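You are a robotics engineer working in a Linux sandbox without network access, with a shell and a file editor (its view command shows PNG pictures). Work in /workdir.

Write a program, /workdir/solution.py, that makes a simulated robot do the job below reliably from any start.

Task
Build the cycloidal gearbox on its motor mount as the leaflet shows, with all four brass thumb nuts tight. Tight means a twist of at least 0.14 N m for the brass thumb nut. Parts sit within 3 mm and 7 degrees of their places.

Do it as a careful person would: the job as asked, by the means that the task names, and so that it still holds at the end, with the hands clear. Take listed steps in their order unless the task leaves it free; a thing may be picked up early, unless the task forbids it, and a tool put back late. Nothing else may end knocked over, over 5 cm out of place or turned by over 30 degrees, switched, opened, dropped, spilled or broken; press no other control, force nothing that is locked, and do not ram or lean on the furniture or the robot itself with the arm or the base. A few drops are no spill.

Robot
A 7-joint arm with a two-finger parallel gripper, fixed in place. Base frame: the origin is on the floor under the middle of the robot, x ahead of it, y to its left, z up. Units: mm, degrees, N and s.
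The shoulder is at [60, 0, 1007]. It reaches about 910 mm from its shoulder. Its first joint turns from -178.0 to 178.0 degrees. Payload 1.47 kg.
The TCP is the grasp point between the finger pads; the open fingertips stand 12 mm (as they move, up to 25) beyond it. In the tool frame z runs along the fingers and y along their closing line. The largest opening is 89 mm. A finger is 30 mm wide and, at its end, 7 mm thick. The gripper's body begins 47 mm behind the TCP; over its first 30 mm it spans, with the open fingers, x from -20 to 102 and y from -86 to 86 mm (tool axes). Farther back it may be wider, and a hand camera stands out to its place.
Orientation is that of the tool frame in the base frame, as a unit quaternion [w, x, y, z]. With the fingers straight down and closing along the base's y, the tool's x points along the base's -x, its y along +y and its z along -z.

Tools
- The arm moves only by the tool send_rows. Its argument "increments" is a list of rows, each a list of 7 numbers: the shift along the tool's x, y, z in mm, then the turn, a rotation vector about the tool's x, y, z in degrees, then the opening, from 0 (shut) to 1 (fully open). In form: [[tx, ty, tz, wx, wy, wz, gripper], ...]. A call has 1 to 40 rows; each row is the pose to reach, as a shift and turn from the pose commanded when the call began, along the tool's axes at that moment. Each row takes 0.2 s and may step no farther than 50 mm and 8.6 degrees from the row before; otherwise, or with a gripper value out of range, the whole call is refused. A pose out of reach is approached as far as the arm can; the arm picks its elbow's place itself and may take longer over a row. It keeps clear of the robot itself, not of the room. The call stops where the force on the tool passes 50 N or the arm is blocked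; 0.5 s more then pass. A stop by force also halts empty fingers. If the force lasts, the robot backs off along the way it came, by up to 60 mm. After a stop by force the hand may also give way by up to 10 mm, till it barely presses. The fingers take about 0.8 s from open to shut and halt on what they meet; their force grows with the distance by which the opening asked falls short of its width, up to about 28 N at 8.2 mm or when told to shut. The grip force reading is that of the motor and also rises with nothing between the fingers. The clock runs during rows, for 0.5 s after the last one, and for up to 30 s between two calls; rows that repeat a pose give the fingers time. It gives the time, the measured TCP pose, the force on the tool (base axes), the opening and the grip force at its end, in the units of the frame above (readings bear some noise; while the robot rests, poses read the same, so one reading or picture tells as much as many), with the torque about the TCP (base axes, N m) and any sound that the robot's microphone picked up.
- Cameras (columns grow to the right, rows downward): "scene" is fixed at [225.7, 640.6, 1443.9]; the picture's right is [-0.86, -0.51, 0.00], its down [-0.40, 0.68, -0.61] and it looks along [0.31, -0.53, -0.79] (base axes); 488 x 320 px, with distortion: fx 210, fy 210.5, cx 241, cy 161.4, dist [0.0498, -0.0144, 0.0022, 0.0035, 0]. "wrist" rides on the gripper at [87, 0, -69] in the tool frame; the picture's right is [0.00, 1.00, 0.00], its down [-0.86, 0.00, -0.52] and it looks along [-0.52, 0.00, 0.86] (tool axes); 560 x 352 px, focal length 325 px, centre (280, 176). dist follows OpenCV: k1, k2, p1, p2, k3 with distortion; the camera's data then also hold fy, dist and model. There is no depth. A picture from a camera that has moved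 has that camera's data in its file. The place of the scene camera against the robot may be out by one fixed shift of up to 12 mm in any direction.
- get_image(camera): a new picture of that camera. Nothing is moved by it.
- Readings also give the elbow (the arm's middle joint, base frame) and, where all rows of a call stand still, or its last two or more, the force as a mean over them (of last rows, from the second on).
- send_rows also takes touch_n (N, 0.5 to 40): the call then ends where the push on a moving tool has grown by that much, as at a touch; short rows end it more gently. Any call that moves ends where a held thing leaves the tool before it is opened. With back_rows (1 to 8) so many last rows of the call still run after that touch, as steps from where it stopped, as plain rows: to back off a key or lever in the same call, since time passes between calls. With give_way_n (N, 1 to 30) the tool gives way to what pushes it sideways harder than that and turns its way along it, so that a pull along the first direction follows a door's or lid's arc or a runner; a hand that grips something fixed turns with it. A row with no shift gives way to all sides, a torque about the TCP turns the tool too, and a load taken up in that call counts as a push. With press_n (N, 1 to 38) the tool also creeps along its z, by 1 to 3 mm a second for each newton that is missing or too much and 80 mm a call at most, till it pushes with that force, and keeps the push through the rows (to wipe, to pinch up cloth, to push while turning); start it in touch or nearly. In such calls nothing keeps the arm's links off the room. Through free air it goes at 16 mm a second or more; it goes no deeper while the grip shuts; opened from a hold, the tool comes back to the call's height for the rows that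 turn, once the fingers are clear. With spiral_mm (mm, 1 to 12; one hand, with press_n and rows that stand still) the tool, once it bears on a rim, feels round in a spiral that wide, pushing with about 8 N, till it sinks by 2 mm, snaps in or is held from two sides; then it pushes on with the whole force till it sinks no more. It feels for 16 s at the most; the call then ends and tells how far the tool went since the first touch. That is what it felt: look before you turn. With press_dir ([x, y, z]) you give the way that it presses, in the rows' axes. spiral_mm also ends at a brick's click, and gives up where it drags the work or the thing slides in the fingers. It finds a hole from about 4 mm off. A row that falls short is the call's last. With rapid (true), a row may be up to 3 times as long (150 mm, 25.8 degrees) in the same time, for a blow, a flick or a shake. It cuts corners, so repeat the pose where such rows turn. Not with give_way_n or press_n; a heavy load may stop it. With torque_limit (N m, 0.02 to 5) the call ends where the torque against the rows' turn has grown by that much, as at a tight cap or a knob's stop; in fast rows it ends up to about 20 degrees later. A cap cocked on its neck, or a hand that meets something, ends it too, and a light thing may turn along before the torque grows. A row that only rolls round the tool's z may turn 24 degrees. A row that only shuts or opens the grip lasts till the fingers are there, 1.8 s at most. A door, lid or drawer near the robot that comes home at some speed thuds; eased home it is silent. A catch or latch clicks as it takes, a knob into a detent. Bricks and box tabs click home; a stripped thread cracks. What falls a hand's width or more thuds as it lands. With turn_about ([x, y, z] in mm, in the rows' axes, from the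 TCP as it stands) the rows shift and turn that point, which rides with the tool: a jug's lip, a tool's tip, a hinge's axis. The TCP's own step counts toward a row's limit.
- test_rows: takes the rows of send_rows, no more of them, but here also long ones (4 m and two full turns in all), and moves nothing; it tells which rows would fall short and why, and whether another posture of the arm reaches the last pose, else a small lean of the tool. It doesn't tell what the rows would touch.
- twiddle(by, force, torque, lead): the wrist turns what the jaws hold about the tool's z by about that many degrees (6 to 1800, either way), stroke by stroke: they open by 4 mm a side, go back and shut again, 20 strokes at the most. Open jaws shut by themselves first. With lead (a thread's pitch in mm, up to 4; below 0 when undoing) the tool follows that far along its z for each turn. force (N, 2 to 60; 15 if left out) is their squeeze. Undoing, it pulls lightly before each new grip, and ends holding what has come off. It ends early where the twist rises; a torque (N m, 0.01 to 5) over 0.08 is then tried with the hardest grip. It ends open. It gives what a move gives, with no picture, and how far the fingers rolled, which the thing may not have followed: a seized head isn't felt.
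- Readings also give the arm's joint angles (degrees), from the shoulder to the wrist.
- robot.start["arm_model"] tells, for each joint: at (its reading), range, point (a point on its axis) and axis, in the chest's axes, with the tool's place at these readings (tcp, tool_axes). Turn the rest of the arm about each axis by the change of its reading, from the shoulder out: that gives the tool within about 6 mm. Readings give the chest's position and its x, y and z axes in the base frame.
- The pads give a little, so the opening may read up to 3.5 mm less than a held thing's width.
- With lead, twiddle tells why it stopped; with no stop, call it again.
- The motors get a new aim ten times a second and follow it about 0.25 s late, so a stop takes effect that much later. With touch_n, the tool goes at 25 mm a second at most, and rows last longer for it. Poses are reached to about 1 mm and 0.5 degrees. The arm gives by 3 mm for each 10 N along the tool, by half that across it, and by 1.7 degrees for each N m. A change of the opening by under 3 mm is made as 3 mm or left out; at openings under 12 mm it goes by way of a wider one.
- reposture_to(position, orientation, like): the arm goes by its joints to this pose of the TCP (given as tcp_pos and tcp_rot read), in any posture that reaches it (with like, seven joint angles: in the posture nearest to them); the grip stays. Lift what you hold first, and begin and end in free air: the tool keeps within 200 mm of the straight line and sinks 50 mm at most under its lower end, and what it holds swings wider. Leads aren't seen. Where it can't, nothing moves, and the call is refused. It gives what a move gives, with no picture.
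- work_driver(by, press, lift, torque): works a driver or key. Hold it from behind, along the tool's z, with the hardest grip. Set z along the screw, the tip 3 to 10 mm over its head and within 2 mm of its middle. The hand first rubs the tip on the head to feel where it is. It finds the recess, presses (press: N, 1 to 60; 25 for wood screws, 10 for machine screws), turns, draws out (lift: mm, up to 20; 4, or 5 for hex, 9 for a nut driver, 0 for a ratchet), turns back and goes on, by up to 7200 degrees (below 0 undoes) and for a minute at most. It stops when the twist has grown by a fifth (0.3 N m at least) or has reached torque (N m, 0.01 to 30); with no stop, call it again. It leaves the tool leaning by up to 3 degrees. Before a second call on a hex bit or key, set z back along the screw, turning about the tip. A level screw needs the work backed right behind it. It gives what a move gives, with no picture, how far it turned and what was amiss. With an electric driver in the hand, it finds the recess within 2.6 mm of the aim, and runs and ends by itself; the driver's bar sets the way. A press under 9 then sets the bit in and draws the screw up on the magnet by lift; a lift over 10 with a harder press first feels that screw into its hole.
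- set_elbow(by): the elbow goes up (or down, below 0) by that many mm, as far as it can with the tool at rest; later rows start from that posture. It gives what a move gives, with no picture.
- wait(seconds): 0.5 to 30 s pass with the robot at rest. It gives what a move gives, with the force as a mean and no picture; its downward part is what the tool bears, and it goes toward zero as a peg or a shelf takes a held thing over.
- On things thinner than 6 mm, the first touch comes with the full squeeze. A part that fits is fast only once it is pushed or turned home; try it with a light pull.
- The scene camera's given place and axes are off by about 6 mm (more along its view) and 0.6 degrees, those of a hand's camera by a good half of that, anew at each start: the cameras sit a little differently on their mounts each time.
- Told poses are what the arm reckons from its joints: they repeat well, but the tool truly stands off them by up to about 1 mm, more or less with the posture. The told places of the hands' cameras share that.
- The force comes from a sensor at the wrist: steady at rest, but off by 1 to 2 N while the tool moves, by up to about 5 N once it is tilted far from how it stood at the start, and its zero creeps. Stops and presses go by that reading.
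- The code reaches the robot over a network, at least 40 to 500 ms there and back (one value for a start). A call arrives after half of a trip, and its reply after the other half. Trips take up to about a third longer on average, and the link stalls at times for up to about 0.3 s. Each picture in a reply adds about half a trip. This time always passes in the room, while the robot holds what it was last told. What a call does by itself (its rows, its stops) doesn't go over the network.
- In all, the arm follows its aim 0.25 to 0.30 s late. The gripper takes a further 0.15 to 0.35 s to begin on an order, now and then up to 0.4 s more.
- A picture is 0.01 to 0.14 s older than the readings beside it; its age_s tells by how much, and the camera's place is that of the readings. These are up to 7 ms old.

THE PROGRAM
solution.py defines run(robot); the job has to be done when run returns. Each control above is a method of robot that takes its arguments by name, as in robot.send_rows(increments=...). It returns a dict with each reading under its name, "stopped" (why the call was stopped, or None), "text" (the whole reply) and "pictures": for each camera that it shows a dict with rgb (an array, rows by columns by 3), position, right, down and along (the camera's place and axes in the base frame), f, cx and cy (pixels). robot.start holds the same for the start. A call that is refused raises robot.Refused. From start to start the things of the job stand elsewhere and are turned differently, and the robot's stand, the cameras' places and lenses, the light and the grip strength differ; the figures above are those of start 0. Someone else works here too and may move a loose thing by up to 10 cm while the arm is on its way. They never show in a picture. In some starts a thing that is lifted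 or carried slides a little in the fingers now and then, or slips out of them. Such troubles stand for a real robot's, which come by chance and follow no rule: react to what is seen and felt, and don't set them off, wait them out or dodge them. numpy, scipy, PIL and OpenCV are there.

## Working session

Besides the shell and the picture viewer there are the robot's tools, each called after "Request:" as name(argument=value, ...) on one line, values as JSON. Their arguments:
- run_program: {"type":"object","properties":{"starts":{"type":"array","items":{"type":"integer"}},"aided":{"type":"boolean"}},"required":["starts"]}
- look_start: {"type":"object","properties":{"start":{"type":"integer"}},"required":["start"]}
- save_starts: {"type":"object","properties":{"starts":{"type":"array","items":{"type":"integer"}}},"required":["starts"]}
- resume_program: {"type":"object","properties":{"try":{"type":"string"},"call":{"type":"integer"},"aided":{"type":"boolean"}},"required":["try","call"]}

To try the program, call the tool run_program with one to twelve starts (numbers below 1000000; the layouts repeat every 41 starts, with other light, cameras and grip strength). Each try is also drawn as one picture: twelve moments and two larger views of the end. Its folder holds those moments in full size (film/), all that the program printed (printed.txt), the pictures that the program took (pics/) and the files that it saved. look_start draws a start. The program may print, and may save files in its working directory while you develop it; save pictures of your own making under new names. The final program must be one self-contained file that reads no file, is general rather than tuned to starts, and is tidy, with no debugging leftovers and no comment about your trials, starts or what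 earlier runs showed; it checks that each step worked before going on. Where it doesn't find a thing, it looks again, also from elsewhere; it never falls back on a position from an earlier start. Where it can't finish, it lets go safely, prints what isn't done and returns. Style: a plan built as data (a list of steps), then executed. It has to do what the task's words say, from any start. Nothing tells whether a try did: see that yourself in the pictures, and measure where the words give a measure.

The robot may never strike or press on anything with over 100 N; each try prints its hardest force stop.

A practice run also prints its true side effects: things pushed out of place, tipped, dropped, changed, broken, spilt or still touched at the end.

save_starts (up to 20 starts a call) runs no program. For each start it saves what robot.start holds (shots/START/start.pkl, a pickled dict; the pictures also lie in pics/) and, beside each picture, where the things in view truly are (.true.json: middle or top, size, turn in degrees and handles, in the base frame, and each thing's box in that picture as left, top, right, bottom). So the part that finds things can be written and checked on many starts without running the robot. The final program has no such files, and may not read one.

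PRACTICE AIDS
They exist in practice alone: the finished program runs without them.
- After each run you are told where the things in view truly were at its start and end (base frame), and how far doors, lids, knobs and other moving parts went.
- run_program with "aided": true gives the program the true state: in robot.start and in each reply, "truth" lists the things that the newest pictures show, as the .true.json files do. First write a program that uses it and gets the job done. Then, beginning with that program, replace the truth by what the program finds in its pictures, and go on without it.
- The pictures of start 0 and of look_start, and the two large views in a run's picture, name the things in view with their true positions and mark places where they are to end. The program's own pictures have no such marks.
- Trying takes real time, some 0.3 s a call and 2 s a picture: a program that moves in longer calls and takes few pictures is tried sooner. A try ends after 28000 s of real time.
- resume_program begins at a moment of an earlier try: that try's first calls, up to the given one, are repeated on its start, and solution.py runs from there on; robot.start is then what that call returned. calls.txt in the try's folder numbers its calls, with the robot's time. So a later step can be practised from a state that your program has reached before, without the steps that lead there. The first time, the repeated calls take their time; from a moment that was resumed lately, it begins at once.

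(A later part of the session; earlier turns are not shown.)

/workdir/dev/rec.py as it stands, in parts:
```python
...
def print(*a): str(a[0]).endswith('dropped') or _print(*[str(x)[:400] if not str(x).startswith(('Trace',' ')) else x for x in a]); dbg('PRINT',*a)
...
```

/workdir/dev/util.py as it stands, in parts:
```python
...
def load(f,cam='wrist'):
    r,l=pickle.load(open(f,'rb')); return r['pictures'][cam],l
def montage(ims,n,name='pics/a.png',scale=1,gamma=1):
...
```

View /workdir/runs/042_start53/film.png

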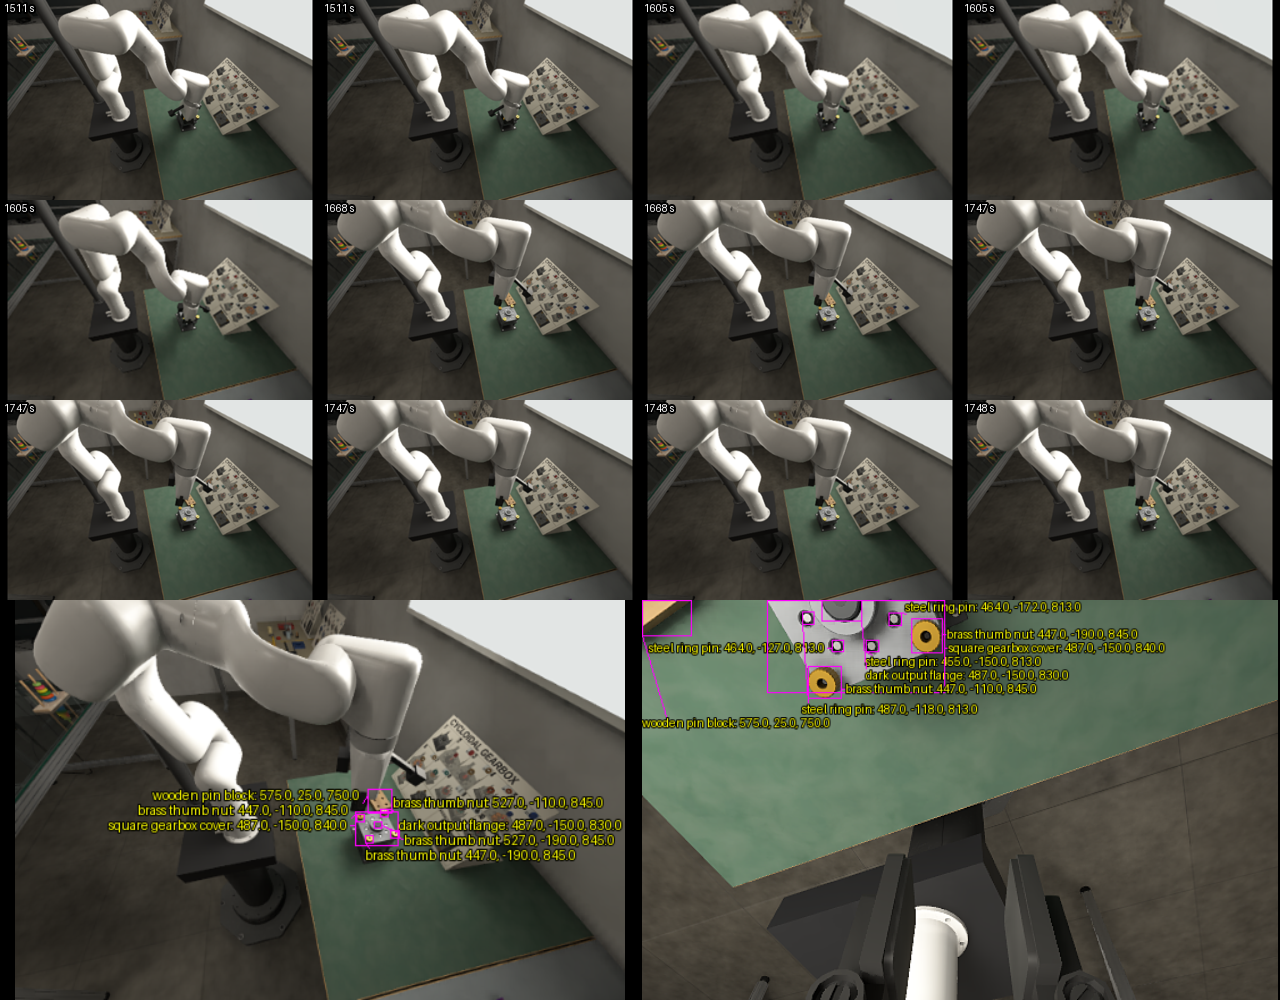

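Request:
run_program(starts=[40,60,61,62,63,64,65,66,67,68,69,70])

```text
start 40: the program ran to its end; ended at 1673 s after 821 calls; force stops 0; side effects: none; picture: runs/043_start40/film.png
truly, at the start (base frame, mm): red cam middle [445.0, 266.0, 744.0], turned -165.0 degrees; bronze bush middle [779.0, 108.0, 744.0], turned 169.0 degrees; orange lobed disc middle [597.0, 220.0, 744.0], turned 126.0 degrees; blue cam middle [781.0, 164.0, 744.0], turned 48.0 degrees; bronze bush middle [517.0, 156.0, 744.0], turned -46.0 degrees; teal lobed disc middle [656.0, 133.0, 744.0], turned 114.0 degrees; steel ring pin middle [379.0, 453.0, 768.0], turned -49.0 degrees; steel ring pin middle [403.0, 475.0, 768.0], turned -49.0 degrees; dark output flange middle [545.0, -38.0, 766.0], turned 95.0 degrees; square gearbox cover middle [253.0, 352.0, 752.0], turned -63.0 degrees; brass thumb nut middle [587.0, 461.0, 747.0], turned -33.0 degrees; brass thumb nut middle [462.0, 392.0, 747.0], turned -116.0 degrees; brass thumb nut middle [366.0, 238.0, 747.0], turned -35.0 degrees; brass thumb nut middle [283.0, 485.0, 747.0], turned -51.0 degrees
truly, at the end (base frame, mm): orange lobed disc middle [523.0, 308.0, 806.0], turned -149.0 degrees; teal lobed disc middle [520.0, 310.0, 815.0], turned 132.0 degrees; steel ring pin middle [544.0, 332.0, 813.0], turned -81.0 degrees; steel ring pin middle [553.0, 309.0, 813.0], turned -80.0 degrees; steel ring pin middle [544.0, 286.0, 813.0], turned -125.0 degrees; dark output flange middle [545.0, -38.0, 766.0], turned 95.0 degrees; square gearbox cover middle [253.0, 352.0, 752.0], turned -63.0 degrees; brass thumb nut middle [587.0, 461.0, 747.0], turned -33.0 degrees; brass thumb nut middle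 [462.0, 392.0, 747.0], turned -116.0 degrees; brass thumb nut middle [283.0, 485.0, 747.0], turned -51.0 degrees; gearbox leaflet middle [670.0, 583.0, 873.0], turned -46.0 degrees; wooden pin block middle [362.0, 498.0, 750.0], turned -49.0 degrees
fit red cam: the fingers stopped 8 mm apart on the red cam
fit red cam: the fingers hold nothing
fit output flange: the hand met something on its way to the output flange
fit output flange: the hand cannot get at the output flange
fit output flange: the hand cannot get at the output flange
fit output flange: the hand cannot get at the output flange
fit output flange: the hand cannot get at the output flange
fit output flange: the hand cannot get at the output flange
fit output flange: the hand cannot get at the output flange
fit output flange: the hand cannot get at the output flange
fit output flange: the hand cannot get at the output flange
fit output flange: the hand cannot get at the output flange
Not done: fit output flange; fit cover; screw on thumb nut 1; screw on thumb nut 2; screw on thumb nut 3; screw on thumb nut 4

start 60: the program ran to its end; ended at 1714 s after 511 calls; force stops 0; side effects: none; picture: runs/043_start60/film.png
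truly, at the start (base frame, mm): red cam middle [481.0, -358.0, 744.0], turned 84.0 degrees; bronze bush middle [601.0, -92.0, 744.0], turned 159.0 degrees; orange lobed disc middle [390.0, -300.0, 744.0], turned -11.0 degrees; blue cam middle [367.0, -99.0, 744.0], turned -53.0 degrees; bronze bush middle [626.0, -363.0, 744.0], turned 33.0 degrees; teal lobed disc middle [484.0, -287.0, 744.0], turned 144.0 degrees; steel ring pin middle [574.0, 169.0, 768.0], turned -106.0 degrees; steel ring pin middle [566.0, 141.0, 768.0], turned -106.0 degrees; steel ring pin middle [557.0, 112.0, 768.0], turned -106.0 degrees; steel ring pin middle [549.0, 83.0, 768.0], turned -106.0 degrees; steel ring pin middle [605.0, 160.0, 768.0], turned -106.0 degrees; steel ring pin middle [596.0, 132.0, 768.0], turned -106.0 degrees; steel ring pin middle [588.0, 103.0, 768.0], turned -106.0 degrees; steel ring pin middle [580.0, 74.0, 768.0], turned -106.0 degrees; dark output flange middle [573.0, -273.0, 766.0], turned -89.0 degrees; square gearbox cover middle [402.0, 133.0, 752.0], turned -175.0 degrees
truly, at the end (base frame, mm): steel ring pin middle [464.0, -122.0, 813.0], turned -165.0 degrees; steel ring pin middle [455.0, -100.0, 813.0], turned -125.0 degrees; steel ring pin middle [464.0, -77.0, 813.0], turned -125.0 degrees; steel ring pin middle [487.0, -68.0, 813.0], turned -170.0 degrees; steel ring pin middle [510.0, -77.0, 813.0], turned -145.0 degrees; steel ring pin middle [519.0, -100.0, 813.0], turned -127.0 degrees; steel ring pin middle [510.0, -122.0, 813.0], turned -125.0 degrees; steel ring pin middle [487.0, -132.0, 813.0], turned -170.0 degrees; dark output flange middle [487.0, -100.0, 830.0], turned -90.0 degrees; square gearbox cover middle [488.0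, -99.0, 840.0], turned -180.0 degrees; brass thumb nut middle [447.0, -60.0, 845.0], turned -74.0 degrees; brass thumb nut middle [447.0, -140.0, 845.0], turned -95.0 degrees; brass thumb nut middle [527.0, -60.0, 845.0], turned -87.0 degrees; brass thumb nut middle [527.0, -140.0, 845.0], turned -177.0 degrees; wooden pin block middle [576.0, 122.0, 750.0], turned -106.0 degrees; gearbox leaflet middle [769.0, -34.0, 873.0], turned -95.0 degrees
The gearbox is built and its four thumb nuts are tight.

start 61: the program ran to its end; ended at 1735 s after 534 calls; force stops 0; side effects: none; picture: runs/043_start61/film.png
truly, at the start (base frame, mm): red cam middle [680.0, 132.0, 744.0], turned 71.0 degrees; bronze bush middle [625.0, 72.0, 744.0], turned 173.0 degrees; orange lobed disc middle [486.0, 229.0, 744.0], turned -31.0 degrees; blue cam middle [612.0, 352.0, 744.0], turned -145.0 degrees; bronze bush middle [668.0, 184.0, 744.0], turned 177.0 degrees; teal lobed disc middle [739.0, 84.0, 744.0], turned -159.0 degrees; steel ring pin middle [390.0, 489.0, 768.0], turned -40.0 degrees; steel ring pin middle [413.0, 470.0, 768.0], turned -40.0 degrees; steel ring pin middle [436.0, 450.0, 768.0], turned -40.0 degrees; steel ring pin middle [459.0, 431.0, 768.0], turned -40.0 degrees; steel ring pin middle [410.0, 513.0, 768.0], turned -40.0 degrees; steel ring pin middle [433.0, 494.0, 768.0], turned -40.0 degrees; steel ring pin middle [456.0, 475.0, 768.0], turned -40.0 degrees; steel ring pin middle [479.0, 455.0, 768.0], turned -40.0 degrees; dark output flange middle [542.0, 156.0, 766.0], turned 65.0 degrees; square gearbox cover middle [354.0, 377.0, 752.0], turned 9.0 degrees
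truly, at the end (base frame, mm): steel ring pin middle [556.0, 242.0, 813.0], turned -99.0 degrees; steel ring pin middle [534.0, 251.0, 813.0], turned -80.0 degrees; steel ring pin middle [524.0, 273.0, 813.0], turned -81.0 degrees; steel ring pin middle [534.0, 296.0, 813.0], turned 35.0 degrees; steel ring pin middle [556.0, 306.0, 813.0], turned -98.0 degrees; steel ring pin middle [579.0, 296.0, 813.0], turned -82.0 degrees; steel ring pin middle [588.0, 274.0, 813.0], turned -80.0 degrees; steel ring pin middle [579.0, 251.0, 813.0], turned 35.0 degrees; dark output flange middle [556.0, 274.0, 830.0], turned 159.0 degrees; square gearbox cover middle [556.0, 273.0, 840.0], turned -45.0 degrees; brass thumb nut middle [500.0, 274.0, 845.0], turned 156.0 degrees; brass thumb nut middle [613.0, 274.0, 845.0], turned 52.0 degrees; brass thumb nut middle [556.0, 217.0, 845.0], turned -100.0 degrees; brass thumb nut middle [556.0, 330.0, 845.0], turned -102.0 degrees; wooden pin block middle [434.0, 471.0, 750.0], turned -40.0 degrees; gearbox leaflet middle [766.0, 498.0, 873.0], turned -46.0 degrees
The gearbox is built and its four thumb nuts are tight.

start 62: the program ran to its end; ended at 1710 s after 575 calls; force stops 0; side effects: none; picture: runs/043_start62/film.png
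truly, at the start (base frame, mm): red cam middle [661.0, 176.0, 744.0], turned 130.0 degrees; bronze bush middle [567.0, 60.0, 744.0], turned 127.0 degrees; orange lobed disc middle [387.0, 243.0, 744.0], turned 34.0 degrees; blue cam middle [375.0, 375.0, 744.0], turned 33.0 degrees; bronze bush middle [543.0, 422.0, 744.0], turned 141.0 degrees; teal lobed disc middle [514.0, 159.0, 744.0], turned -165.0 degrees; steel ring pin middle [333.0, 605.0, 768.0], turned -47.0 degrees; steel ring pin middle [353.0, 583.0, 768.0], turned -47.0 degrees; steel ring pin middle [373.0, 561.0, 768.0], turned -47.0 degrees; steel ring pin middle [394.0, 539.0, 768.0], turned -47.0 degrees; steel ring pin middle [356.0, 627.0, 768.0], turned -47.0 degrees; steel ring pin middle [377.0, 605.0, 768.0], turned -47.0 degrees; steel ring pin middle [397.0, 583.0, 768.0], turned -47.0 degrees; steel ring pin middle [417.0, 561.0, 768.0], turned -47.0 degrees; dark output flange middle [634.0, 310.0, 766.0], turned -116.0 degrees; square gearbox cover middle [210.0, 461.0, 752.0], turned -165.0 degrees
truly, at the end (base frame, mm): steel ring pin middle [486.0, 312.0, 813.0], turned -110.0 degrees; steel ring pin middle [463.0, 322.0, 813.0], turned -82.0 degrees; steel ring pin middle [454.0, 344.0, 813.0], turned -82.0 degrees; steel ring pin middle [463.0, 367.0, 813.0], turned -126.0 degrees; steel ring pin middle [486.0, 376.0, 813.0], turned -100.0 degrees; steel ring pin middle [518.0, 344.0, 813.0], turned -80.0 degrees; steel ring pin middle [508.0, 322.0, 813.0], turned -126.0 degrees; dark output flange middle [486.0, 345.0, 830.0], turned -95.0 degrees; square gearbox cover middle [486.0, 345.0, 840.0], turned 135.0 degrees; brass thumb nut middle [542.0, 344.0, 845.0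], turned -111.0 degrees; brass thumb nut middle [429.0, 344.0, 845.0], turned -113.0 degrees; brass thumb nut middle [486.0, 401.0, 845.0], turned 67.0 degrees; brass thumb nut middle [486.0, 288.0, 845.0], turned -11.0 degrees; gearbox leaflet middle [733.0, 469.0, 873.0], turned -43.0 degrees; wooden pin block middle [375.0, 583.0, 750.0], turned -48.0 degrees
screw on thumb nut 1: the fingers hold nothing
The gearbox is built and its four thumb nuts are tight.

start 63: the program ran to its end; ended at 1918 s after 544 calls; force stops 0; side effects: none; picture: runs/043_start63/film.png
truly, at the start (base frame, mm): red cam middle [573.0, 67.0, 744.0], turned -95.0 degrees; bronze bush middle [752.0, 1.0, 744.0], turned -48.0 degrees; orange lobed disc middle [522.0, -202.0, 744.0], turned 2.0 degrees; blue cam middle [486.0, -32.0, 744.0], turned 160.0 degrees; bronze bush middle [689.0, -147.0, 744.0], turned 73.0 degrees; teal lobed disc middle [782.0, -126.0, 744.0], turned 70.0 degrees; steel ring pin middle [353.0, 0.0, 768.0], turned 3.0 degrees; steel ring pin middle [383.0, 1.0, 768.0], turned 3.0 degrees; steel ring pin middle [413.0, 3.0, 768.0], turned 3.0 degrees; steel ring pin middle [443.0, 4.0, 768.0], turned 3.0 degrees; steel ring pin middle [351.0, 32.0, 768.0], turned 3.0 degrees; steel ring pin middle [381.0, 33.0, 768.0], turned 3.0 degrees; steel ring pin middle [411.0, 35.0, 768.0], turned 3.0 degrees; steel ring pin middle [441.0, 36.0, 768.0], turned 3.0 degrees; dark output flange middle [807.0, 107.0, 766.0], turned 5.0 degrees; square gearbox cover middle [323.0, -116.0, 752.0], turned -139.0 degrees
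truly, at the end (base frame, mm): steel ring pin middle [632.0, -13.0, 813.0], turned 0.0 degrees; steel ring pin middle [623.0, 9.0, 813.0], turned -45.0 degrees; steel ring pin middle [600.0, 19.0, 813.0], turned 0.0 degrees; steel ring pin middle [623.0, -36.0, 813.0], turned 45.0 degrees; dark output flange middle [600.0, -13.0, 830.0], turned 0.0 degrees; square gearbox cover middle [599.0, -14.0, 840.0], turned -90.0 degrees; brass thumb nut middle [560.0, -53.0, 845.0], turned 173.0 degrees; brass thumb nut middle [640.0, -53.0, 845.0], turned -40.0 degrees; brass thumb nut middle [560.0, 27.0, 845.0], turned 39.0 degrees; brass thumb nut middle [640.0, 27.0, 845.0], turned -126.0 degrees; wooden pin block middle [397.0, 18.0, 750.0], turned 3.0 degrees; gearbox leaflet middle [612.0, 286.0, 873.0], turned 1.0 degrees; black relay middle [1045.0, 35.0, 757.0], turned 92.0 degrees
The gearbox is built and its four thumb nuts are tight.

start 64: the program ran to its end; ended at 1734 s after 541 calls; force stops 0; side effects: none; picture: runs/043_start64/film.png
truly, at the start (base frame, mm): red cam middle [520.0, 457.0, 744.0], turned -169.0 degrees; bronze bush middle [712.0, 128.0, 744.0], turned 10.0 degrees; orange lobed disc middle [486.0, 234.0, 744.0], turned 74.0 degrees; blue cam middle [699.0, 398.0, 744.0], turned 53.0 degrees; bronze bush middle [483.0, 131.0, 744.0], turned 48.0 degrees; teal lobed disc middle [780.0, 238.0, 744.0], turned 1.0 degrees; steel ring pin middle [418.0, 565.0, 768.0], turned -75.0 degrees; steel ring pin middle [426.0, 536.0, 768.0], turned -75.0 degrees; steel ring pin middle [434.0, 507.0, 768.0], turned -75.0 degrees; steel ring pin middle [442.0, 478.0, 768.0], turned -75.0 degrees; steel ring pin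 middle [449.0, 574.0, 768.0], turned -75.0 degrees; steel ring pin middle [457.0, 545.0, 768.0], turned -75.0 degrees; steel ring pin middle [465.0, 516.0, 768.0], turned -75.0 degrees; steel ring pin middle [473.0, 487.0, 768.0], turned -75.0 degrees; dark output flange middle [660.0, 256.0, 766.0], turned 121.0 degrees; square gearbox cover middle [332.0, 356.0, 752.0], turned 60.0 degrees
truly, at the end (base frame, mm): steel ring pin middle [556.0, 312.0, 813.0], turned -130.0 degrees; steel ring pin middle [534.0, 322.0, 813.0], turned -80.0 degrees; steel ring pin middle [525.0, 344.0, 813.0], turned -80.0 degrees; steel ring pin middle [534.0, 367.0, 813.0], turned -127.0 degrees; steel ring pin middle [589.0, 344.0, 813.0], turned -82.0 degrees; steel ring pin middle [579.0, 322.0, 813.0], turned -125.0 degrees; dark output flange middle [557.0, 345.0, 830.0], turned 111.0 degrees; square gearbox cover middle [557.0, 345.0, 840.0], turned 45.0 degrees; brass thumb nut middle [556.0, 401.0, 845.0], turned -41.0 degrees; brass thumb nut middle [500.0, 344.0, 845.0], turned 121.0 degrees; brass thumb nut middle [556.0, 288.0, 845.0], turned 67.0 degrees; brass thumb nut middle [613.0, 344.0, 845.0], turned -117.0 degrees; wooden pin block middle [445.0, 526.0, 750.0], turned -75.0 degrees; gearbox leaflet middle [852.0, 476.0, 873.0], turned -35.0 degrees; black relay middle [905.0, 64.0, 757.0], turned 47.0 degrees
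The gearbox is built and its four thumb nuts are tight.

start 65: the program ran to its end; ended at 1613 s after 491 calls; force stops 0; side effects: none; picture: runs/043_start65/film.png
truly, at the start (base frame, mm): red cam middle [391.0, 134.0, 744.0], turned 19.0 degrees; bronze bush middle [451.0, 180.0, 744.0], turned -176.0 degrees; orange lobed disc middle [688.0, 74.0, 744.0], turned -50.0 degrees; blue cam middle [308.0, 322.0, 744.0], turned -11.0 degrees; bronze bush middle [628.0, 35.0, 744.0], turned 94.0 degrees; teal lobed disc middle [551.0, 90.0, 744.0], turned -52.0 degrees; steel ring pin middle [370.0, 443.0, 768.0], turned -26.0 degrees; steel ring pin middle [397.0, 430.0, 768.0], turned -26.0 degrees; steel ring pin middle [424.0, 417.0, 768.0], turned -26.0 degrees; steel ring pin middle [451.0, 404.0, 768.0], turned -26.0 degrees; steel ring pin middle [383.0, 472.0, 768.0], turned -26.0 degrees; steel ring pin middle [411.0, 459.0, 768.0], turned -26.0 degrees; steel ring pin middle [438.0, 446.0, 768.0], turned -26.0 degrees; steel ring pin middle [465.0, 433.0, 768.0], turned -26.0 degrees; dark output flange middle [622.0, 260.0, 766.0], turned 40.0 degrees; square gearbox cover middle [347.0, 223.0, 752.0], turned 28.0 degrees
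truly, at the end (base frame, mm): steel ring pin middle [486.0, 242.0, 813.0], turned -81.0 degrees; steel ring pin middle [463.0, 251.0, 813.0], turned 80.0 degrees; steel ring pin middle [454.0, 274.0, 813.0], turned 80.0 degrees; steel ring pin middle [463.0, 296.0, 813.0], turned 35.0 degrees; steel ring pin middle [486.0, 306.0, 813.0], turned -90.0 degrees; steel ring pin middle [508.0, 296.0, 813.0], turned 80.0 degrees; steel ring pin middle [518.0, 274.0, 813.0], turned 80.0 degrees; steel ring pin middle [508.0, 251.0, 813.0], turned 37.0 degrees; dark output flange middle [486.0, 274.0, 830.0], turned 60.0 degrees; square gearbox cover middle [486.0, 274.0, 840.0], turned 45.0 degrees; brass thumb nut middle [486.0, 330.0, 845.0], turned 142.0 degrees; brass thumb nut middle [429.0, 274.0, 845.0], turned 19.0 degrees; brass thumb nut middle [542.0, 274.0, 845.0], turned -39.0 degrees; brass thumb nut middle [486.0, 217.0, 845.0], turned 39.0 degrees; wooden pin block middle [417.0, 437.0, 750.0], turned -26.0 degrees; gearbox leaflet middle [683.0, 515.0, 873.0], turned -40.0 degrees
The gearbox is built and its four thumb nuts are tight.

start 66: the program ran to its end; ended at 1774 s after 559 calls; force stops 0; side effects: none; picture: runs/043_start66/film.png
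truly, at the start (base frame, mm): red cam middle [582.0, -43.0, 744.0], turned 169.0 degrees; bronze bush middle [401.0, 105.0, 744.0], turned 65.0 degrees; orange lobed disc middle [613.0, -111.0, 744.0], turned -147.0 degrees; blue cam middle [797.0, 161.0, 744.0], turned -27.0 degrees; bronze bush middle [669.0, 279.0, 744.0], turned 81.0 degrees; teal lobed disc middle [622.0, 76.0, 744.0], turned -160.0 degrees; steel ring pin middle [441.0, 451.0, 768.0], turned -62.0 degrees; steel ring pin middle [455.0, 425.0, 768.0], turned -62.0 degrees; steel ring pin middle [469.0, 399.0, 768.0], turned -62.0 degrees; steel ring pin middle [484.0, 372.0, 768.0], turned -62.0 degrees; steel ring pin middle [469.0, 467.0, 768.0], turned -62.0 degrees; steel ring pin middle [483.0, 440.0, 768.0], turned -62.0 degrees; steel ring pin middle [498.0, 414.0, 768.0], turned -62.0 degrees; steel ring pin middle [512.0, 388.0, 768.0], turned -62.0 degrees; dark output flange middle [584.0, 319.0, 766.0], turned -53.0 degrees; square gearbox cover middle [293.0, 296.0, 752.0], turned 137.0 degrees
truly, at the end (base frame, mm): steel ring pin middle [521.0, 206.0, 813.0], turned -111.0 degrees; steel ring pin middle [499.0, 215.0, 813.0], turned -67.0 degrees; steel ring pin middle [489.0, 238.0, 813.0], turned -80.0 degrees; steel ring pin middle [521.0, 270.0, 813.0], turned -95.0 degrees; steel ring pin middle [544.0, 261.0, 813.0], turned -83.0 degrees; steel ring pin middle [553.0, 238.0, 813.0], turned -84.0 degrees; steel ring pin middle [544.0, 216.0, 813.0], turned -126.0 degrees; dark output flange middle [521.0, 238.0, 830.0], turned -46.0 degrees; square gearbox cover middle [522.0, 238.0, 840.0], turned 135.0 degrees; brass thumb nut middle [578.0, 238.0, 845.0],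 turned -117.0 degrees; brass thumb nut middle [521.0, 295.0, 845.0], turned 173.0 degrees; brass thumb nut middle [465.0, 238.0, 845.0], turned -111.0 degrees; brass thumb nut middle [521.0, 182.0, 845.0], turned 171.0 degrees; wooden pin block middle [476.0, 419.0, 750.0], turned -61.0 degrees; gearbox leaflet middle [763.0, 392.0, 873.0], turned -46.0 degrees; black relay middle [870.0, -42.0, 757.0], turned 47.0 degrees
The gearbox is built and its four thumb nuts are tight.

start 67: the program ran to its end; ended at 2831 s after 535 calls; force stops 0; side effects: none; picture: runs/043_start67/film.png
truly, at the start (base frame, mm): red cam middle [600.0, 383.0, 744.0], turned -173.0 degrees; bronze bush middle [445.0, 172.0, 744.0], turned -139.0 degrees; orange lobed disc middle [546.0, 235.0, 744.0], turned -102.0 degrees; blue cam middle [420.0, 343.0, 744.0], turned 71.0 degrees; bronze bush middle [458.0, 86.0, 744.0], turned -180.0 degrees; teal lobed disc middle [371.0, 144.0, 744.0], turned -7.0 degrees; steel ring pin middle [184.0, 613.0, 768.0], turned -16.0 degrees; steel ring pin middle [213.0, 604.0, 768.0], turned -16.0 degrees; steel ring pin middle [242.0, 596.0, 768.0], turned -16.0 degrees; steel ring pin middle [271.0, 588.0, 768.0], turned -16.0 degrees; steel ring pin middle [193.0, 643.0, 768.0], turned -16.0 degrees; steel ring pin middle [222.0, 635.0, 768.0], turned -16.0 degrees; steel ring pin middle [251.0, 627.0, 768.0], turned -16.0 degrees; steel ring pin middle [280.0, 619.0, 768.0], turned -16.0 degrees; dark output flange middle [369.0, 571.0, 766.0], turned -53.0 degrees; square gearbox cover middle [225.0, 334.0, 752.0], turned 47.0 degrees
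truly, at the end (base frame, mm): steel ring pin middle [344.0, 383.0, 813.0], turned -90.0 degrees; steel ring pin middle [322.0, 393.0, 813.0], turned -81.0 degrees; steel ring pin middle [312.0, 415.0, 813.0], turned 80.0 degrees; steel ring pin middle [344.0, 447.0, 813.0], turned -90.0 degrees; steel ring pin middle [367.0, 438.0, 813.0], turned -80.0 degrees; steel ring pin middle [377.0, 415.0, 813.0], turned 80.0 degrees; steel ring pin middle [367.0, 392.0, 813.0], turned 36.0 degrees; dark output flange middle [345.0, 415.0, 830.0], turned -45.0 degrees; square gearbox cover middle [345.0, 415.0, 840.0], turned 45.0 degrees; brass thumb nut middle [344.0, 358.0, 845.0], turned 94.0 degrees; brass thumb nut middle [344.0, 472.0, 845.0], turned -138.0 degrees; brass thumb nut middle [288.0, 415.0, 845.0], turned -27.0 degrees; brass thumb nut middle [401.0, 415.0, 845.0], turned -38.0 degrees; wooden pin block middle [232.0, 616.0, 750.0], turned -15.0 degrees; gearbox leaflet middle [628.0, 553.0, 873.0], turned -42.0 degrees; black relay middle [693.0, 134.0, 757.0], turned 47.0 degrees
screw on thumb nut 2: the thumb nut did not get tight: the twist did not rise
screw on thumb nut 4: the thumb nut did not get tight: the twist did not rise
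The gearbox is built and its four thumb nuts are tight.

start 68: the program ran to its end; ended at 1683 s after 470 calls; force stops 0; side effects: none; picture: runs/043_start68/film.png
truly, at the start (base frame, mm): red cam middle [533.0, 318.0, 744.0], turned -115.0 degrees; bronze bush middle [562.0, 19.0, 744.0], turned 3.0 degrees; orange lobed disc middle [633.0, 207.0, 744.0], turned 21.0 degrees; blue cam middle [378.0, 238.0, 744.0], turned -64.0 degrees; bronze bush middle [419.0, 263.0, 744.0], turned 39.0 degrees; teal lobed disc middle [538.0, 454.0, 744.0], turned 130.0 degrees; steel ring pin middle [306.0, 621.0, 768.0], turned -59.0 degrees; steel ring pin middle [321.0, 595.0, 768.0], turned -59.0 degrees; steel ring pin middle [337.0, 569.0, 768.0], turned -59.0 degrees; steel ring pin middle [352.0, 544.0, 768.0], turned -59.0 degrees; steel ring pin middle [334.0, 637.0, 768.0], turned -59.0 degrees; steel ring pin middle [349.0, 612.0, 768.0], turned -59.0 degrees; steel ring pin middle [364.0, 586.0, 768.0], turned -59.0 degrees; steel ring pin middle [380.0, 560.0, 768.0], turned -59.0 degrees; dark output flange middle [334.0, 305.0, 766.0], turned 142.0 degrees; square gearbox cover middle [238.0, 390.0, 752.0], turned -172.0 degrees
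truly, at the end (base frame, mm): steel ring pin middle [450.0, 348.0, 813.0], turned -130.0 degrees; steel ring pin middle [428.0, 357.0, 813.0], turned -80.0 degrees; steel ring pin middle [418.0, 380.0, 813.0], turned -80.0 degrees; steel ring pin middle [428.0, 402.0, 813.0], turned -125.0 degrees; steel ring pin middle [482.0, 380.0, 813.0], turned -80.0 degrees; steel ring pin middle [473.0, 357.0, 813.0], turned -125.0 degrees; dark output flange middle [450.0, 380.0, 830.0], turned 161.0 degrees; square gearbox cover middle [450.0, 380.0, 840.0], turned 135.0 degrees; brass thumb nut middle [450.0, 323.0, 845.0], turned 91.0 degrees; brass thumb nut middle [394.0, 380.0, 845.0], turned -109.0 degrees; brass thumb nut middle [507.0, 380.0, 845.0], turned -101.0 degrees; brass thumb nut middle [450.0, 436.0, 845.0], turned -37.0 degrees; wooden pin block middle [341.0, 589.0, 750.0], turned -60.0 degrees; gearbox leaflet middle [595.0, 663.0, 873.0], turned -42.0 degrees; black relay middle [799.0, 99.0, 757.0], turned 47.0 degrees
The gearbox is built and its four thumb nuts are tight.

start 69: the program ran to its end; ended at 1873 s after 537 calls; force stops 0; side effects: none; picture: runs/043_start69/film.png
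truly, at the start (base frame, mm): red cam middle [540.0, 227.0, 744.0], turned 128.0 degrees; bronze bush middle [548.0, -29.0, 744.0], turned -48.0 degrees; orange lobed disc middle [449.0, 98.0, 744.0], turned -146.0 degrees; blue cam middle [391.0, 202.0, 744.0], turned -68.0 degrees; bronze bush middle [503.0, 142.0, 744.0], turned 140.0 degrees; teal lobed disc middle [554.0, 346.0, 744.0], turned 29.0 degrees; dark output flange middle [646.0, 135.0, 766.0], turned -146.0 degrees; square gearbox cover middle [231.0, 437.0, 752.0], turned 74.0 degrees; brass thumb nut middle [523.0, 421.0, 747.0], turned -148.0 degrees; brass thumb nut middle [370.0, 236.0, 747.0], turned 148.0 degrees; brass thumb nut middle [342.0, 314.0, 747.0], turned 158.0 degrees; brass thumb nut middle [573.0, 159.0, 747.0], turned -122.0 degrees; blue processor module middle [776.0, -51.0, 749.0], turned 43.0 degrees
truly, at the end (base frame, mm): steel ring pin middle [450.0, 277.0, 813.0], turned -81.0 degrees; steel ring pin middle [428.0, 286.0, 813.0], turned 80.0 degrees; steel ring pin middle [418.0, 309.0, 813.0], turned 90.0 degrees; steel ring pin middle [428.0, 331.0, 813.0], turned 35.0 degrees; steel ring pin middle [473.0, 332.0, 813.0], turned 90.0 degrees; steel ring pin middle [482.0, 309.0, 813.0], turned 80.0 degrees; steel ring pin middle [473.0, 286.0, 813.0], turned 36.0 degrees; dark output flange middle [451.0, 309.0, 830.0], turned -96.0 degrees; square gearbox cover middle [451.0, 309.0, 840.0], turned 45.0 degrees; brass thumb nut middle [394.0, 309.0, 845.0], turned -167.0 degrees; brass thumb nut middle [450.0, 252.0, 845.0], turned -82.0 degrees; brass thumb nut middle [450.0, 366.0, 845.0], turned 9.0 degrees; brass thumb nut middle [507.0, 309.0, 845.0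], turned -115.0 degrees; wooden pin block middle [370.0, 510.0, 750.0], turned -22.0 degrees; gearbox leaflet middle [691.0, 481.0, 873.0], turned -55.0 degrees; black relay middle [799.0, 28.0, 757.0], turned 47.0 degrees
screw on thumb nut 1: the fingers hold nothing
The gearbox is built and its four thumb nuts are tight.

start 70: the program ran to its end; ended at 1728 s after 487 calls; force stops 0; side effects: none; picture: runs/043_start70/film.png
truly, at the start (base frame, mm): red cam middle [665.0, -42.0, 744.0], turned 163.0 degrees; bronze bush middle [482.0, -148.0, 744.0], turned -17.0 degrees; orange lobed disc middle [380.0, -183.0, 744.0], turned -108.0 degrees; bronze bush middle [436.0, -308.0, 744.0], turned 38.0 degrees; teal lobed disc middle [614.0, -196.0, 744.0], turned -39.0 degrees; steel ring pin middle [613.0, 266.0, 768.0], turned -70.0 degrees; steel ring pin middle [623.0, 238.0, 768.0], turned -70.0 degrees; steel ring pin middle [634.0, 210.0, 768.0], turned -70.0 degrees; steel ring pin middle [644.0, 181.0, 768.0], turned -70.0 degrees; steel ring pin middle [643.0, 277.0, 768.0], turned -70.0 degrees; steel ring pin middle [653.0, 249.0, 768.0], turned -70.0 degrees; steel ring pin middle [664.0, 221.0, 768.0], turned -70.0 degrees; steel ring pin middle [674.0, 192.0, 768.0], turned -70.0 degrees; dark output flange middle [430.0, 99.0, 766.0], turned -53.0 degrees; square gearbox cover middle [441.0, 234.0, 752.0], turned 143.0 degrees; brass thumb nut middle [637.0, 341.0, 747.0], turned -158.0 degrees
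truly, at the end (base frame, mm): steel ring pin middle [514.0, -23.0, 813.0], turned -145.0 degrees; steel ring pin middle [505.0, 0.0, 813.0], turned -128.0 degrees; steel ring pin middle [514.0, 23.0, 813.0], turned 36.0 degrees; steel ring pin middle [537.0, 32.0, 813.0], turned -9.0 degrees; steel ring pin middle [560.0, 23.0, 813.0], turned -145.0 degrees; steel ring pin middle [569.0, 0.0, 813.0], turned -127.0 degrees; steel ring pin middle [560.0, -23.0, 813.0], turned 35.0 degrees; steel ring pin middle [537.0, -32.0, 813.0], turned -9.0 degrees; dark output flange middle [537.0, 0.0, 830.0], turned -89.0 degrees; square gearbox cover middle [537.0, 0.0, 840.0], turned 90.0 degrees; brass thumb nut middle [577.0, -40.0, 845.0], turned 148.0 degrees; brass thumb nut middle [497.0, -40.0, 845.0], turned -85.0 degrees; brass thumb nut middle [497.0, 40.0, 845.0], turned -116.0 degrees; wooden pin block middle [644.0, 229.0, 750.0], turned -70.0 degrees; gearbox leaflet middle [837.0, 100.0, 873.0], turned -87.0 degrees; black relay middle [585.0, -445.0, 757.0], turned 2.0 degrees
The gearbox is built and its four thumb nuts are tight.
```

View /workdir/runs/043_start40/film.png

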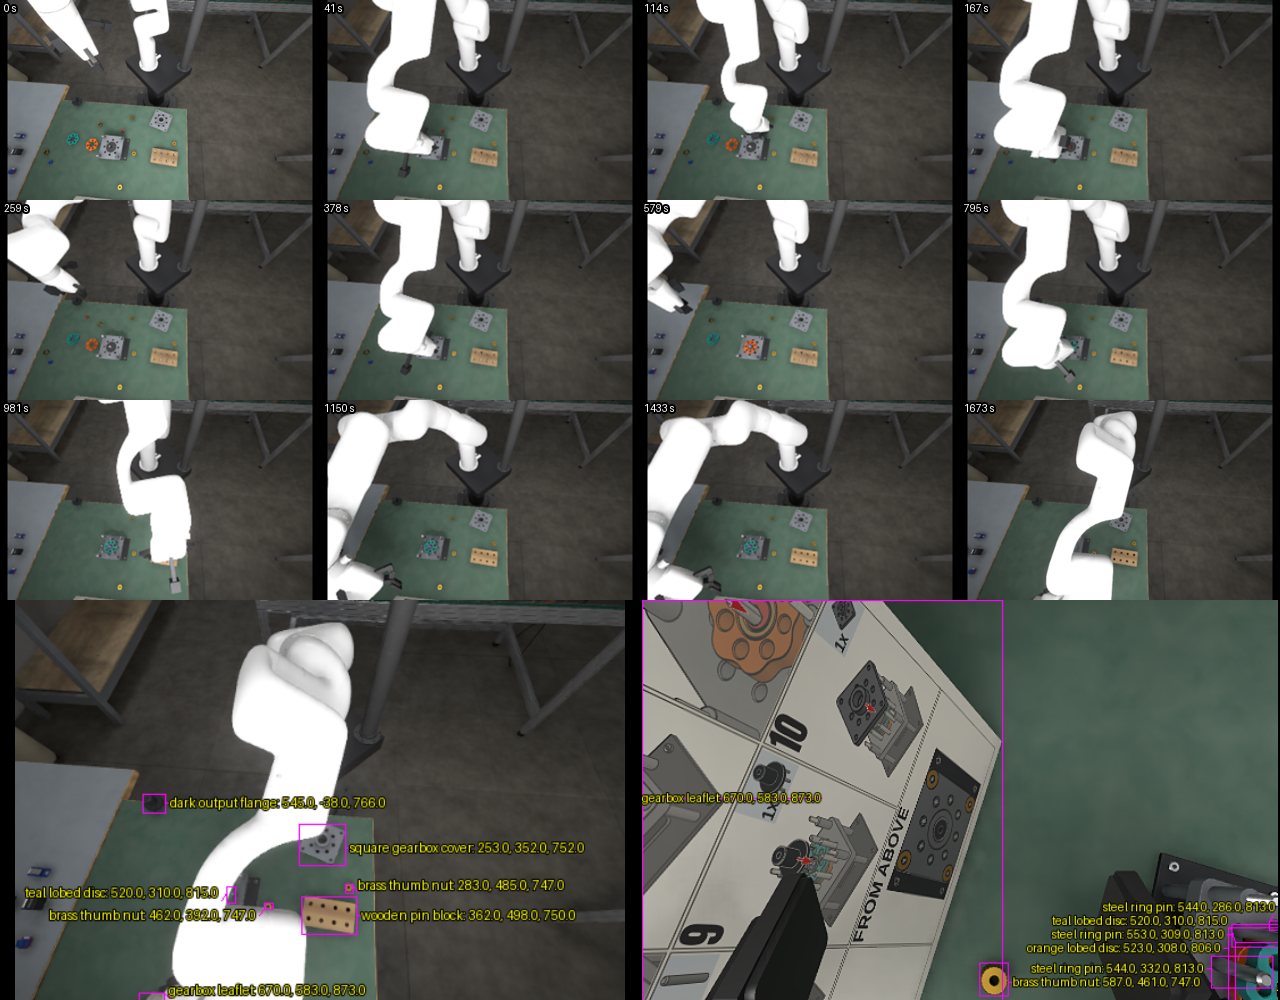

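```bash
cd /workdir; ls runs/043_start40 runs/043_start40/film; ls runs/043_start40/pics | wc -l; ls runs/043_start40/pics | head; grep -n twiddle runs/043_start67/calls.txt | tr '\n' ';'; cat dev/show.py
```

```text
runs/043_start40:
calls.txt
film
film.png
pics
printed.txt
solution.py

runs/043_start40/film:
00_0s.png
01_41s.png
02_114s.png
03_167s.png
04_259s.png
05_378s.png
06_579s.png
07_795s.png
08_981s.png
09_1150s.png
10_1433s.png
11_1673s.png
218
000_scene.json
000_scene.png
000_wrist.json
000_wrist.png
004_wrist.json
004_wrist.png
006_wrist.json
006_wrist.png
009_wrist.json
009_wrist.png
421:421 971.7 s twiddle;422:422 1031.3 s twiddle;423:423 1065.8 s twiddle;445:445 1166.3 s twiddle;446:446 1225.6 s twiddle;447:447 1292.6 s twiddle;448:448 1354.5 s twiddle;449:449 1431.9 s twiddle;450:450 1493.3 s twiddle;451:451 1561.5 s twiddle;460:460 1645.5 s twiddle;482:482 1746.1 s twiddle;483:483 1815.7 s twiddle;484:484 1896.8 s twiddle;485:485 1933.1 s twiddle;509:509 2036.3 s twiddle;510:510 2095.6 s twiddle;511:511 2163.7 s twiddle;512:512 2237.3 s twiddle;513:513 2317.6 s twiddle;514:514 2395.8 s twiddle;515:515 2457.2 s twiddle;524:524 2541.0 s twiddle;525:525 2601.3 s twiddle;526:526 2661.2 s twiddle;527:527 2722.2 s twiddle;528:528 2783.2 s twiddle;529:529 2820.9 s twiddle;import sys; sys.path.insert(0,'/workdir/dev')
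from util import *
run=sys.argv[1]; P=pics(run); ns=[int(x) for x in sys.argv[2].split(',')]
crop=[int(x) for x in sys.argv[3].split(',')] if len(sys.argv)>3 else [0,0,560,352]
sc=float(sys.argv[4]) if len(sys.argv)>4 else 1
ns=[min(P,key=lambda k:abs(k-n)) for n in ns]; print(ns)
montage([P[n][0]['rgb'][crop[1]:crop[3],crop[0]:crop[2]] for n in ns],int(sys.argv[5]) if len(sys.argv)>5 else 2,scale=sc,gamma=0.8)
```

```bash
cd /workdir && cat dev/util.py; cat runs/043_start40/pics/004_wrist.json; echo; python3 - <<'EOF'
import json,glob,numpy as np
for f in sorted(glob.glob('/workdir/runs/043_start40/pics/*wrist.json')):
    j=json.load(open(f)); p=np.array(j['position']); a=np.array(j['along']) if 'along' in j else None
    m=p+a*(740-p[2])/a[2]
    print(f.split('/')[-1][:3],m[:2].round().astype(int),int(p[2]),end=' | ')
EOF
```

```text
import pickle, numpy as np, cv2, json, glob
from scipy.spatial.transform import Rotation as Rot
np.set_printoptions(suppress=True,precision=3,linewidth=180)
def ray(p,u,v):
    K=np.array([[p['f'],0,p['cx']],[0,p.get('fy',p['f']),p['cy']],[0,0,1]])
    x,y=cv2.undistortPoints(np.array([[[u,v]]],float),K,np.array(p.get('dist',np.zeros(5)))).ravel()
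    return p['right']*x+p['down']*y+p['along']
def onz(p,u,v,z):
    r=ray(p,u,v); return p['position']+r*(z-p['position'][2])/r[2]
def load(f,cam='wrist'):
    r,l=pickle.load(open(f,'rb')); return r['pictures'][cam],l
def montage(ims,n,name='pics/a.png',scale=1,gamma=1):
    ims=[np.dstack([i]*3) if i.ndim==2 else i for i in ims]
    ims=[cv2.resize(i,None,fx=scale,fy=scale,interpolation=cv2.INTER_CUBIC if scale>1 else cv2.INTER_AREA) for i in ims]
    h=max(i.shape[0] for i in ims); w=max(i.shape[1] for i in ims)
    ims=[np.pad(i,((0,h-i.shape[0]),(0,w-i.shape[1]),(0,0))) for i in ims]
    while len(ims)%n: ims.append(ims[0]*0)
    m=np.vstack([np.hstack(ims[i:i+n]) for i in range(0,len(ims),n)])
    m=(255*(np.clip(m,0,255)/255.)**gamma).astype(np.uint8)
    cv2.imwrite('/workdir/'+name,m[:,:,::-1])
def rec(run):
    """calls of a try: list of (name, args, reply) with pictures decoded; index = call number"""
    L=pickle.load(open(f'/workdir/runs/{run}/rec.pkl','rb')); L=[x for x in L if 'refused' not in x[2]]; last=None
    for n,k,r in L:
        if 'tcp_pos' in r: last=r
        else: r['last']=last
        for p in (r.get('pictures') or {}).values(): p['rgb']=cv2.imdecode(p['rgb'],1)
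    return L
def truth(L):
    th={}
    for n,k,r in L:
        for x in r.get('truth') or []: th[(x['name'],*x['centre'])]=x
    return list(th.values())

def pics(run):
    """{call number: (wrist picture, last readings)}"""
    return {r['n']:(r['pictures']['wrist'],r['last']) for n,k,r in rec(run) if n=='get_image' and 'wrist' in r['pictures']}
def overlay(view,rows_list,centre,half=40,scale=8,gamma=0.7):
    """zoomed crop round a 3D point with outlines drawn"""
    c=np.round(view.project(np.asarray(centre,float)[None])[0]).astype(int)
    im=np.pad(view.rgb,((200,200),(200,200),(0,0)))[c[1]+200-half:c[1]+200+half,c[0]+200-half:c[0]+200+half]
    im=np.clip(cv2.resize(im,None,fx=scale,fy=scale,interpolation=cv2.INTER_CUBIC),0,255)
    im=np.ascontiguousarray((255*(im/max(im.max(),1))**gamma).astype(np.uint8))
    for rows,col in zip(rows_list,[(255,255,0),(0,255,255),(255,0,255)]):
        for p in (view.project(rows[:,:3])-c+half+0.5)*scale-0.5: cv2.circle(im,(int(round(p[0])),int(round(p[1]))),1,col,-1)
    return im
def state(run,n): return pickle.load(open(f'/workdir/runs/{run}/state_{n}.pkl','rb'))
{"position": [568.4, 314.3, 1188.1], "right": [0.5266, -0.8501, -0.0], "down": [-0.845, -0.5234, 0.1094], "along": [-0.0931, -0.0576, -0.994], "f": 324.8, "cx": 280.0, "cy": 176.0, "age_s": 0.11}
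000 [544 122] 1168 | 004 [526 288] 1188 | 006 [516 312] 989 | 009 [386 352] 1022 | 011 [506 176] 1021 | 014 [515 348] 972 | 016 [452 345] 969 | 020 [552 297] 971 | 023 [517 331] 967 | 025 [488 292] 971 | 033 [303 375] 1155 | 036 [428 501] 1161 | 039 [628 416] 1157 | 042 [732 199] 1158 | 045 [607  69] 1161 | 048 [414 204] 1152 | 051 [486 338] 1019 | 089 [520 306] 1221 | 093 [552 286] 1041 | 096 [492 287] 1040 | 103 [493 335] 1040 | 107 [539 343] 1041 | 110 [541 346] 1047 | 113 [491 339] 1047 | 117 [488 284] 1047 | 124 [555 284] 1047 | 144 [552  77] 985 | 151 [548  78] 984 | 156 [548  75] 1023 | 160 [553  72] 984 | 164 [467  73] 1019 | 171 [548  75] 1158 | 175 [562 158] 985 | 179 [558 154] 1025 | 184 [559 150] 986 | 188 [562 153] 986 | 191 [482 129] 1020 | 214 [438 127] 1019 | 237 [532 275] 1018 | 246 [493 278] 953 | 264 [735 155] 1032 | 280 [585 -39] 1019 | 305 [701  94] 1025 | 320 [539  28] 1019 | 344 [579 103] 1019 | 354 [492 281] 953 | 371 [341 464] 1033 | 394 [341 465] 1034 | 416 [342 466] 1033 | 438 [342 463] 1033 | 465 [341 465] 1034 | 487 [342 465] 1034 | 513 [341 464] 1033 | 535 [341 465] 1033 | 556 [413 206] 1152 | 558 [627 415] 1156 | 560 [607  69] 1161 | 562 [735 198] 1158 | 565 [303 374] 1155 | 567 [429 500] 1160 | 570 [416 204] 981 | 574 [414 203] 981 | 578 [414 205] 981 | 582 [415 206] 981 | 587 [629 418] 981 | 591 [626 418] 980 | 598 [625 415] 1015 | 602 [630 415] 981 | 614 [672 459] 1046 | 621 [666 457] 1048 | 624 [675 465] 1046 | 631 [670 462] 1046 | 644 [677 460] 1040 | 651 [674 461] 1043 | 654 [681 466] 1040 | 661 [674 464] 1040 | 672 [672 468] 1041 | 679 [670 464] 1044 | 682 [681 471] 1041 | 689 [676 465] 1041 | 699 [676 466] 1040 | 707 [671 466] 1043 | 710 [679 471] 1039 | 717 [672 470] 1040 | 727 [673 469] 1041 | 734 [671 465] 1044 | 737 [680 471] 1041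 | 744 [675 467] 1041 | 755 [675 466] 1040 | 762 [671 465] 1044 | 765 [679 471] 1042 | 772 [672 470] 1041 | 782 [714 428] 1038 | 789 [713 425] 1043 | 793 [721 429] 1039 | 800 [716 422] 1038 | 810 [723 416] 1039 | 817 [719 416] 1043 | 820 [728 421] 1039 | 827 [720 420] 1039 | 838 [720 422] 1039 | 845 [716 418] 1042 | 848 [726 425] 1039 | 855 [722 417] 1039 | 865 [722 417] 1039 | 872 [717 418] 1042 | 875 [727 424] 1039 | 882 [719 423] 1039 | 
```

```bash
cd /workdir && cat >> dev/util.py <<'EOF'
def filepics(run):
    """{number: wrist picture} from a try's pics folder"""
    out={}
    for f in sorted(glob.glob(f'/workdir/runs/{run}/pics/*wrist.json')):
        j=json.load(open(f)); j={k:np.array(v) if isinstance(v,list) else v for k,v in j.items()}
        j['rgb']=cv2.imread(f[:-4]+'png')[:,:,::-1].copy(); out[int(f.split('/')[-1].split('_')[0])]=j
    return out
EOF
python3 - <<'EOF'
import sys; sys.path.insert(0,'dev')
from util import *
P=filepics('043_start40')
montage([P[n]['rgb'] for n in (45,48,560,587,614,644)],2,gamma=0.8)
EOF
```

```text
(no output)
```

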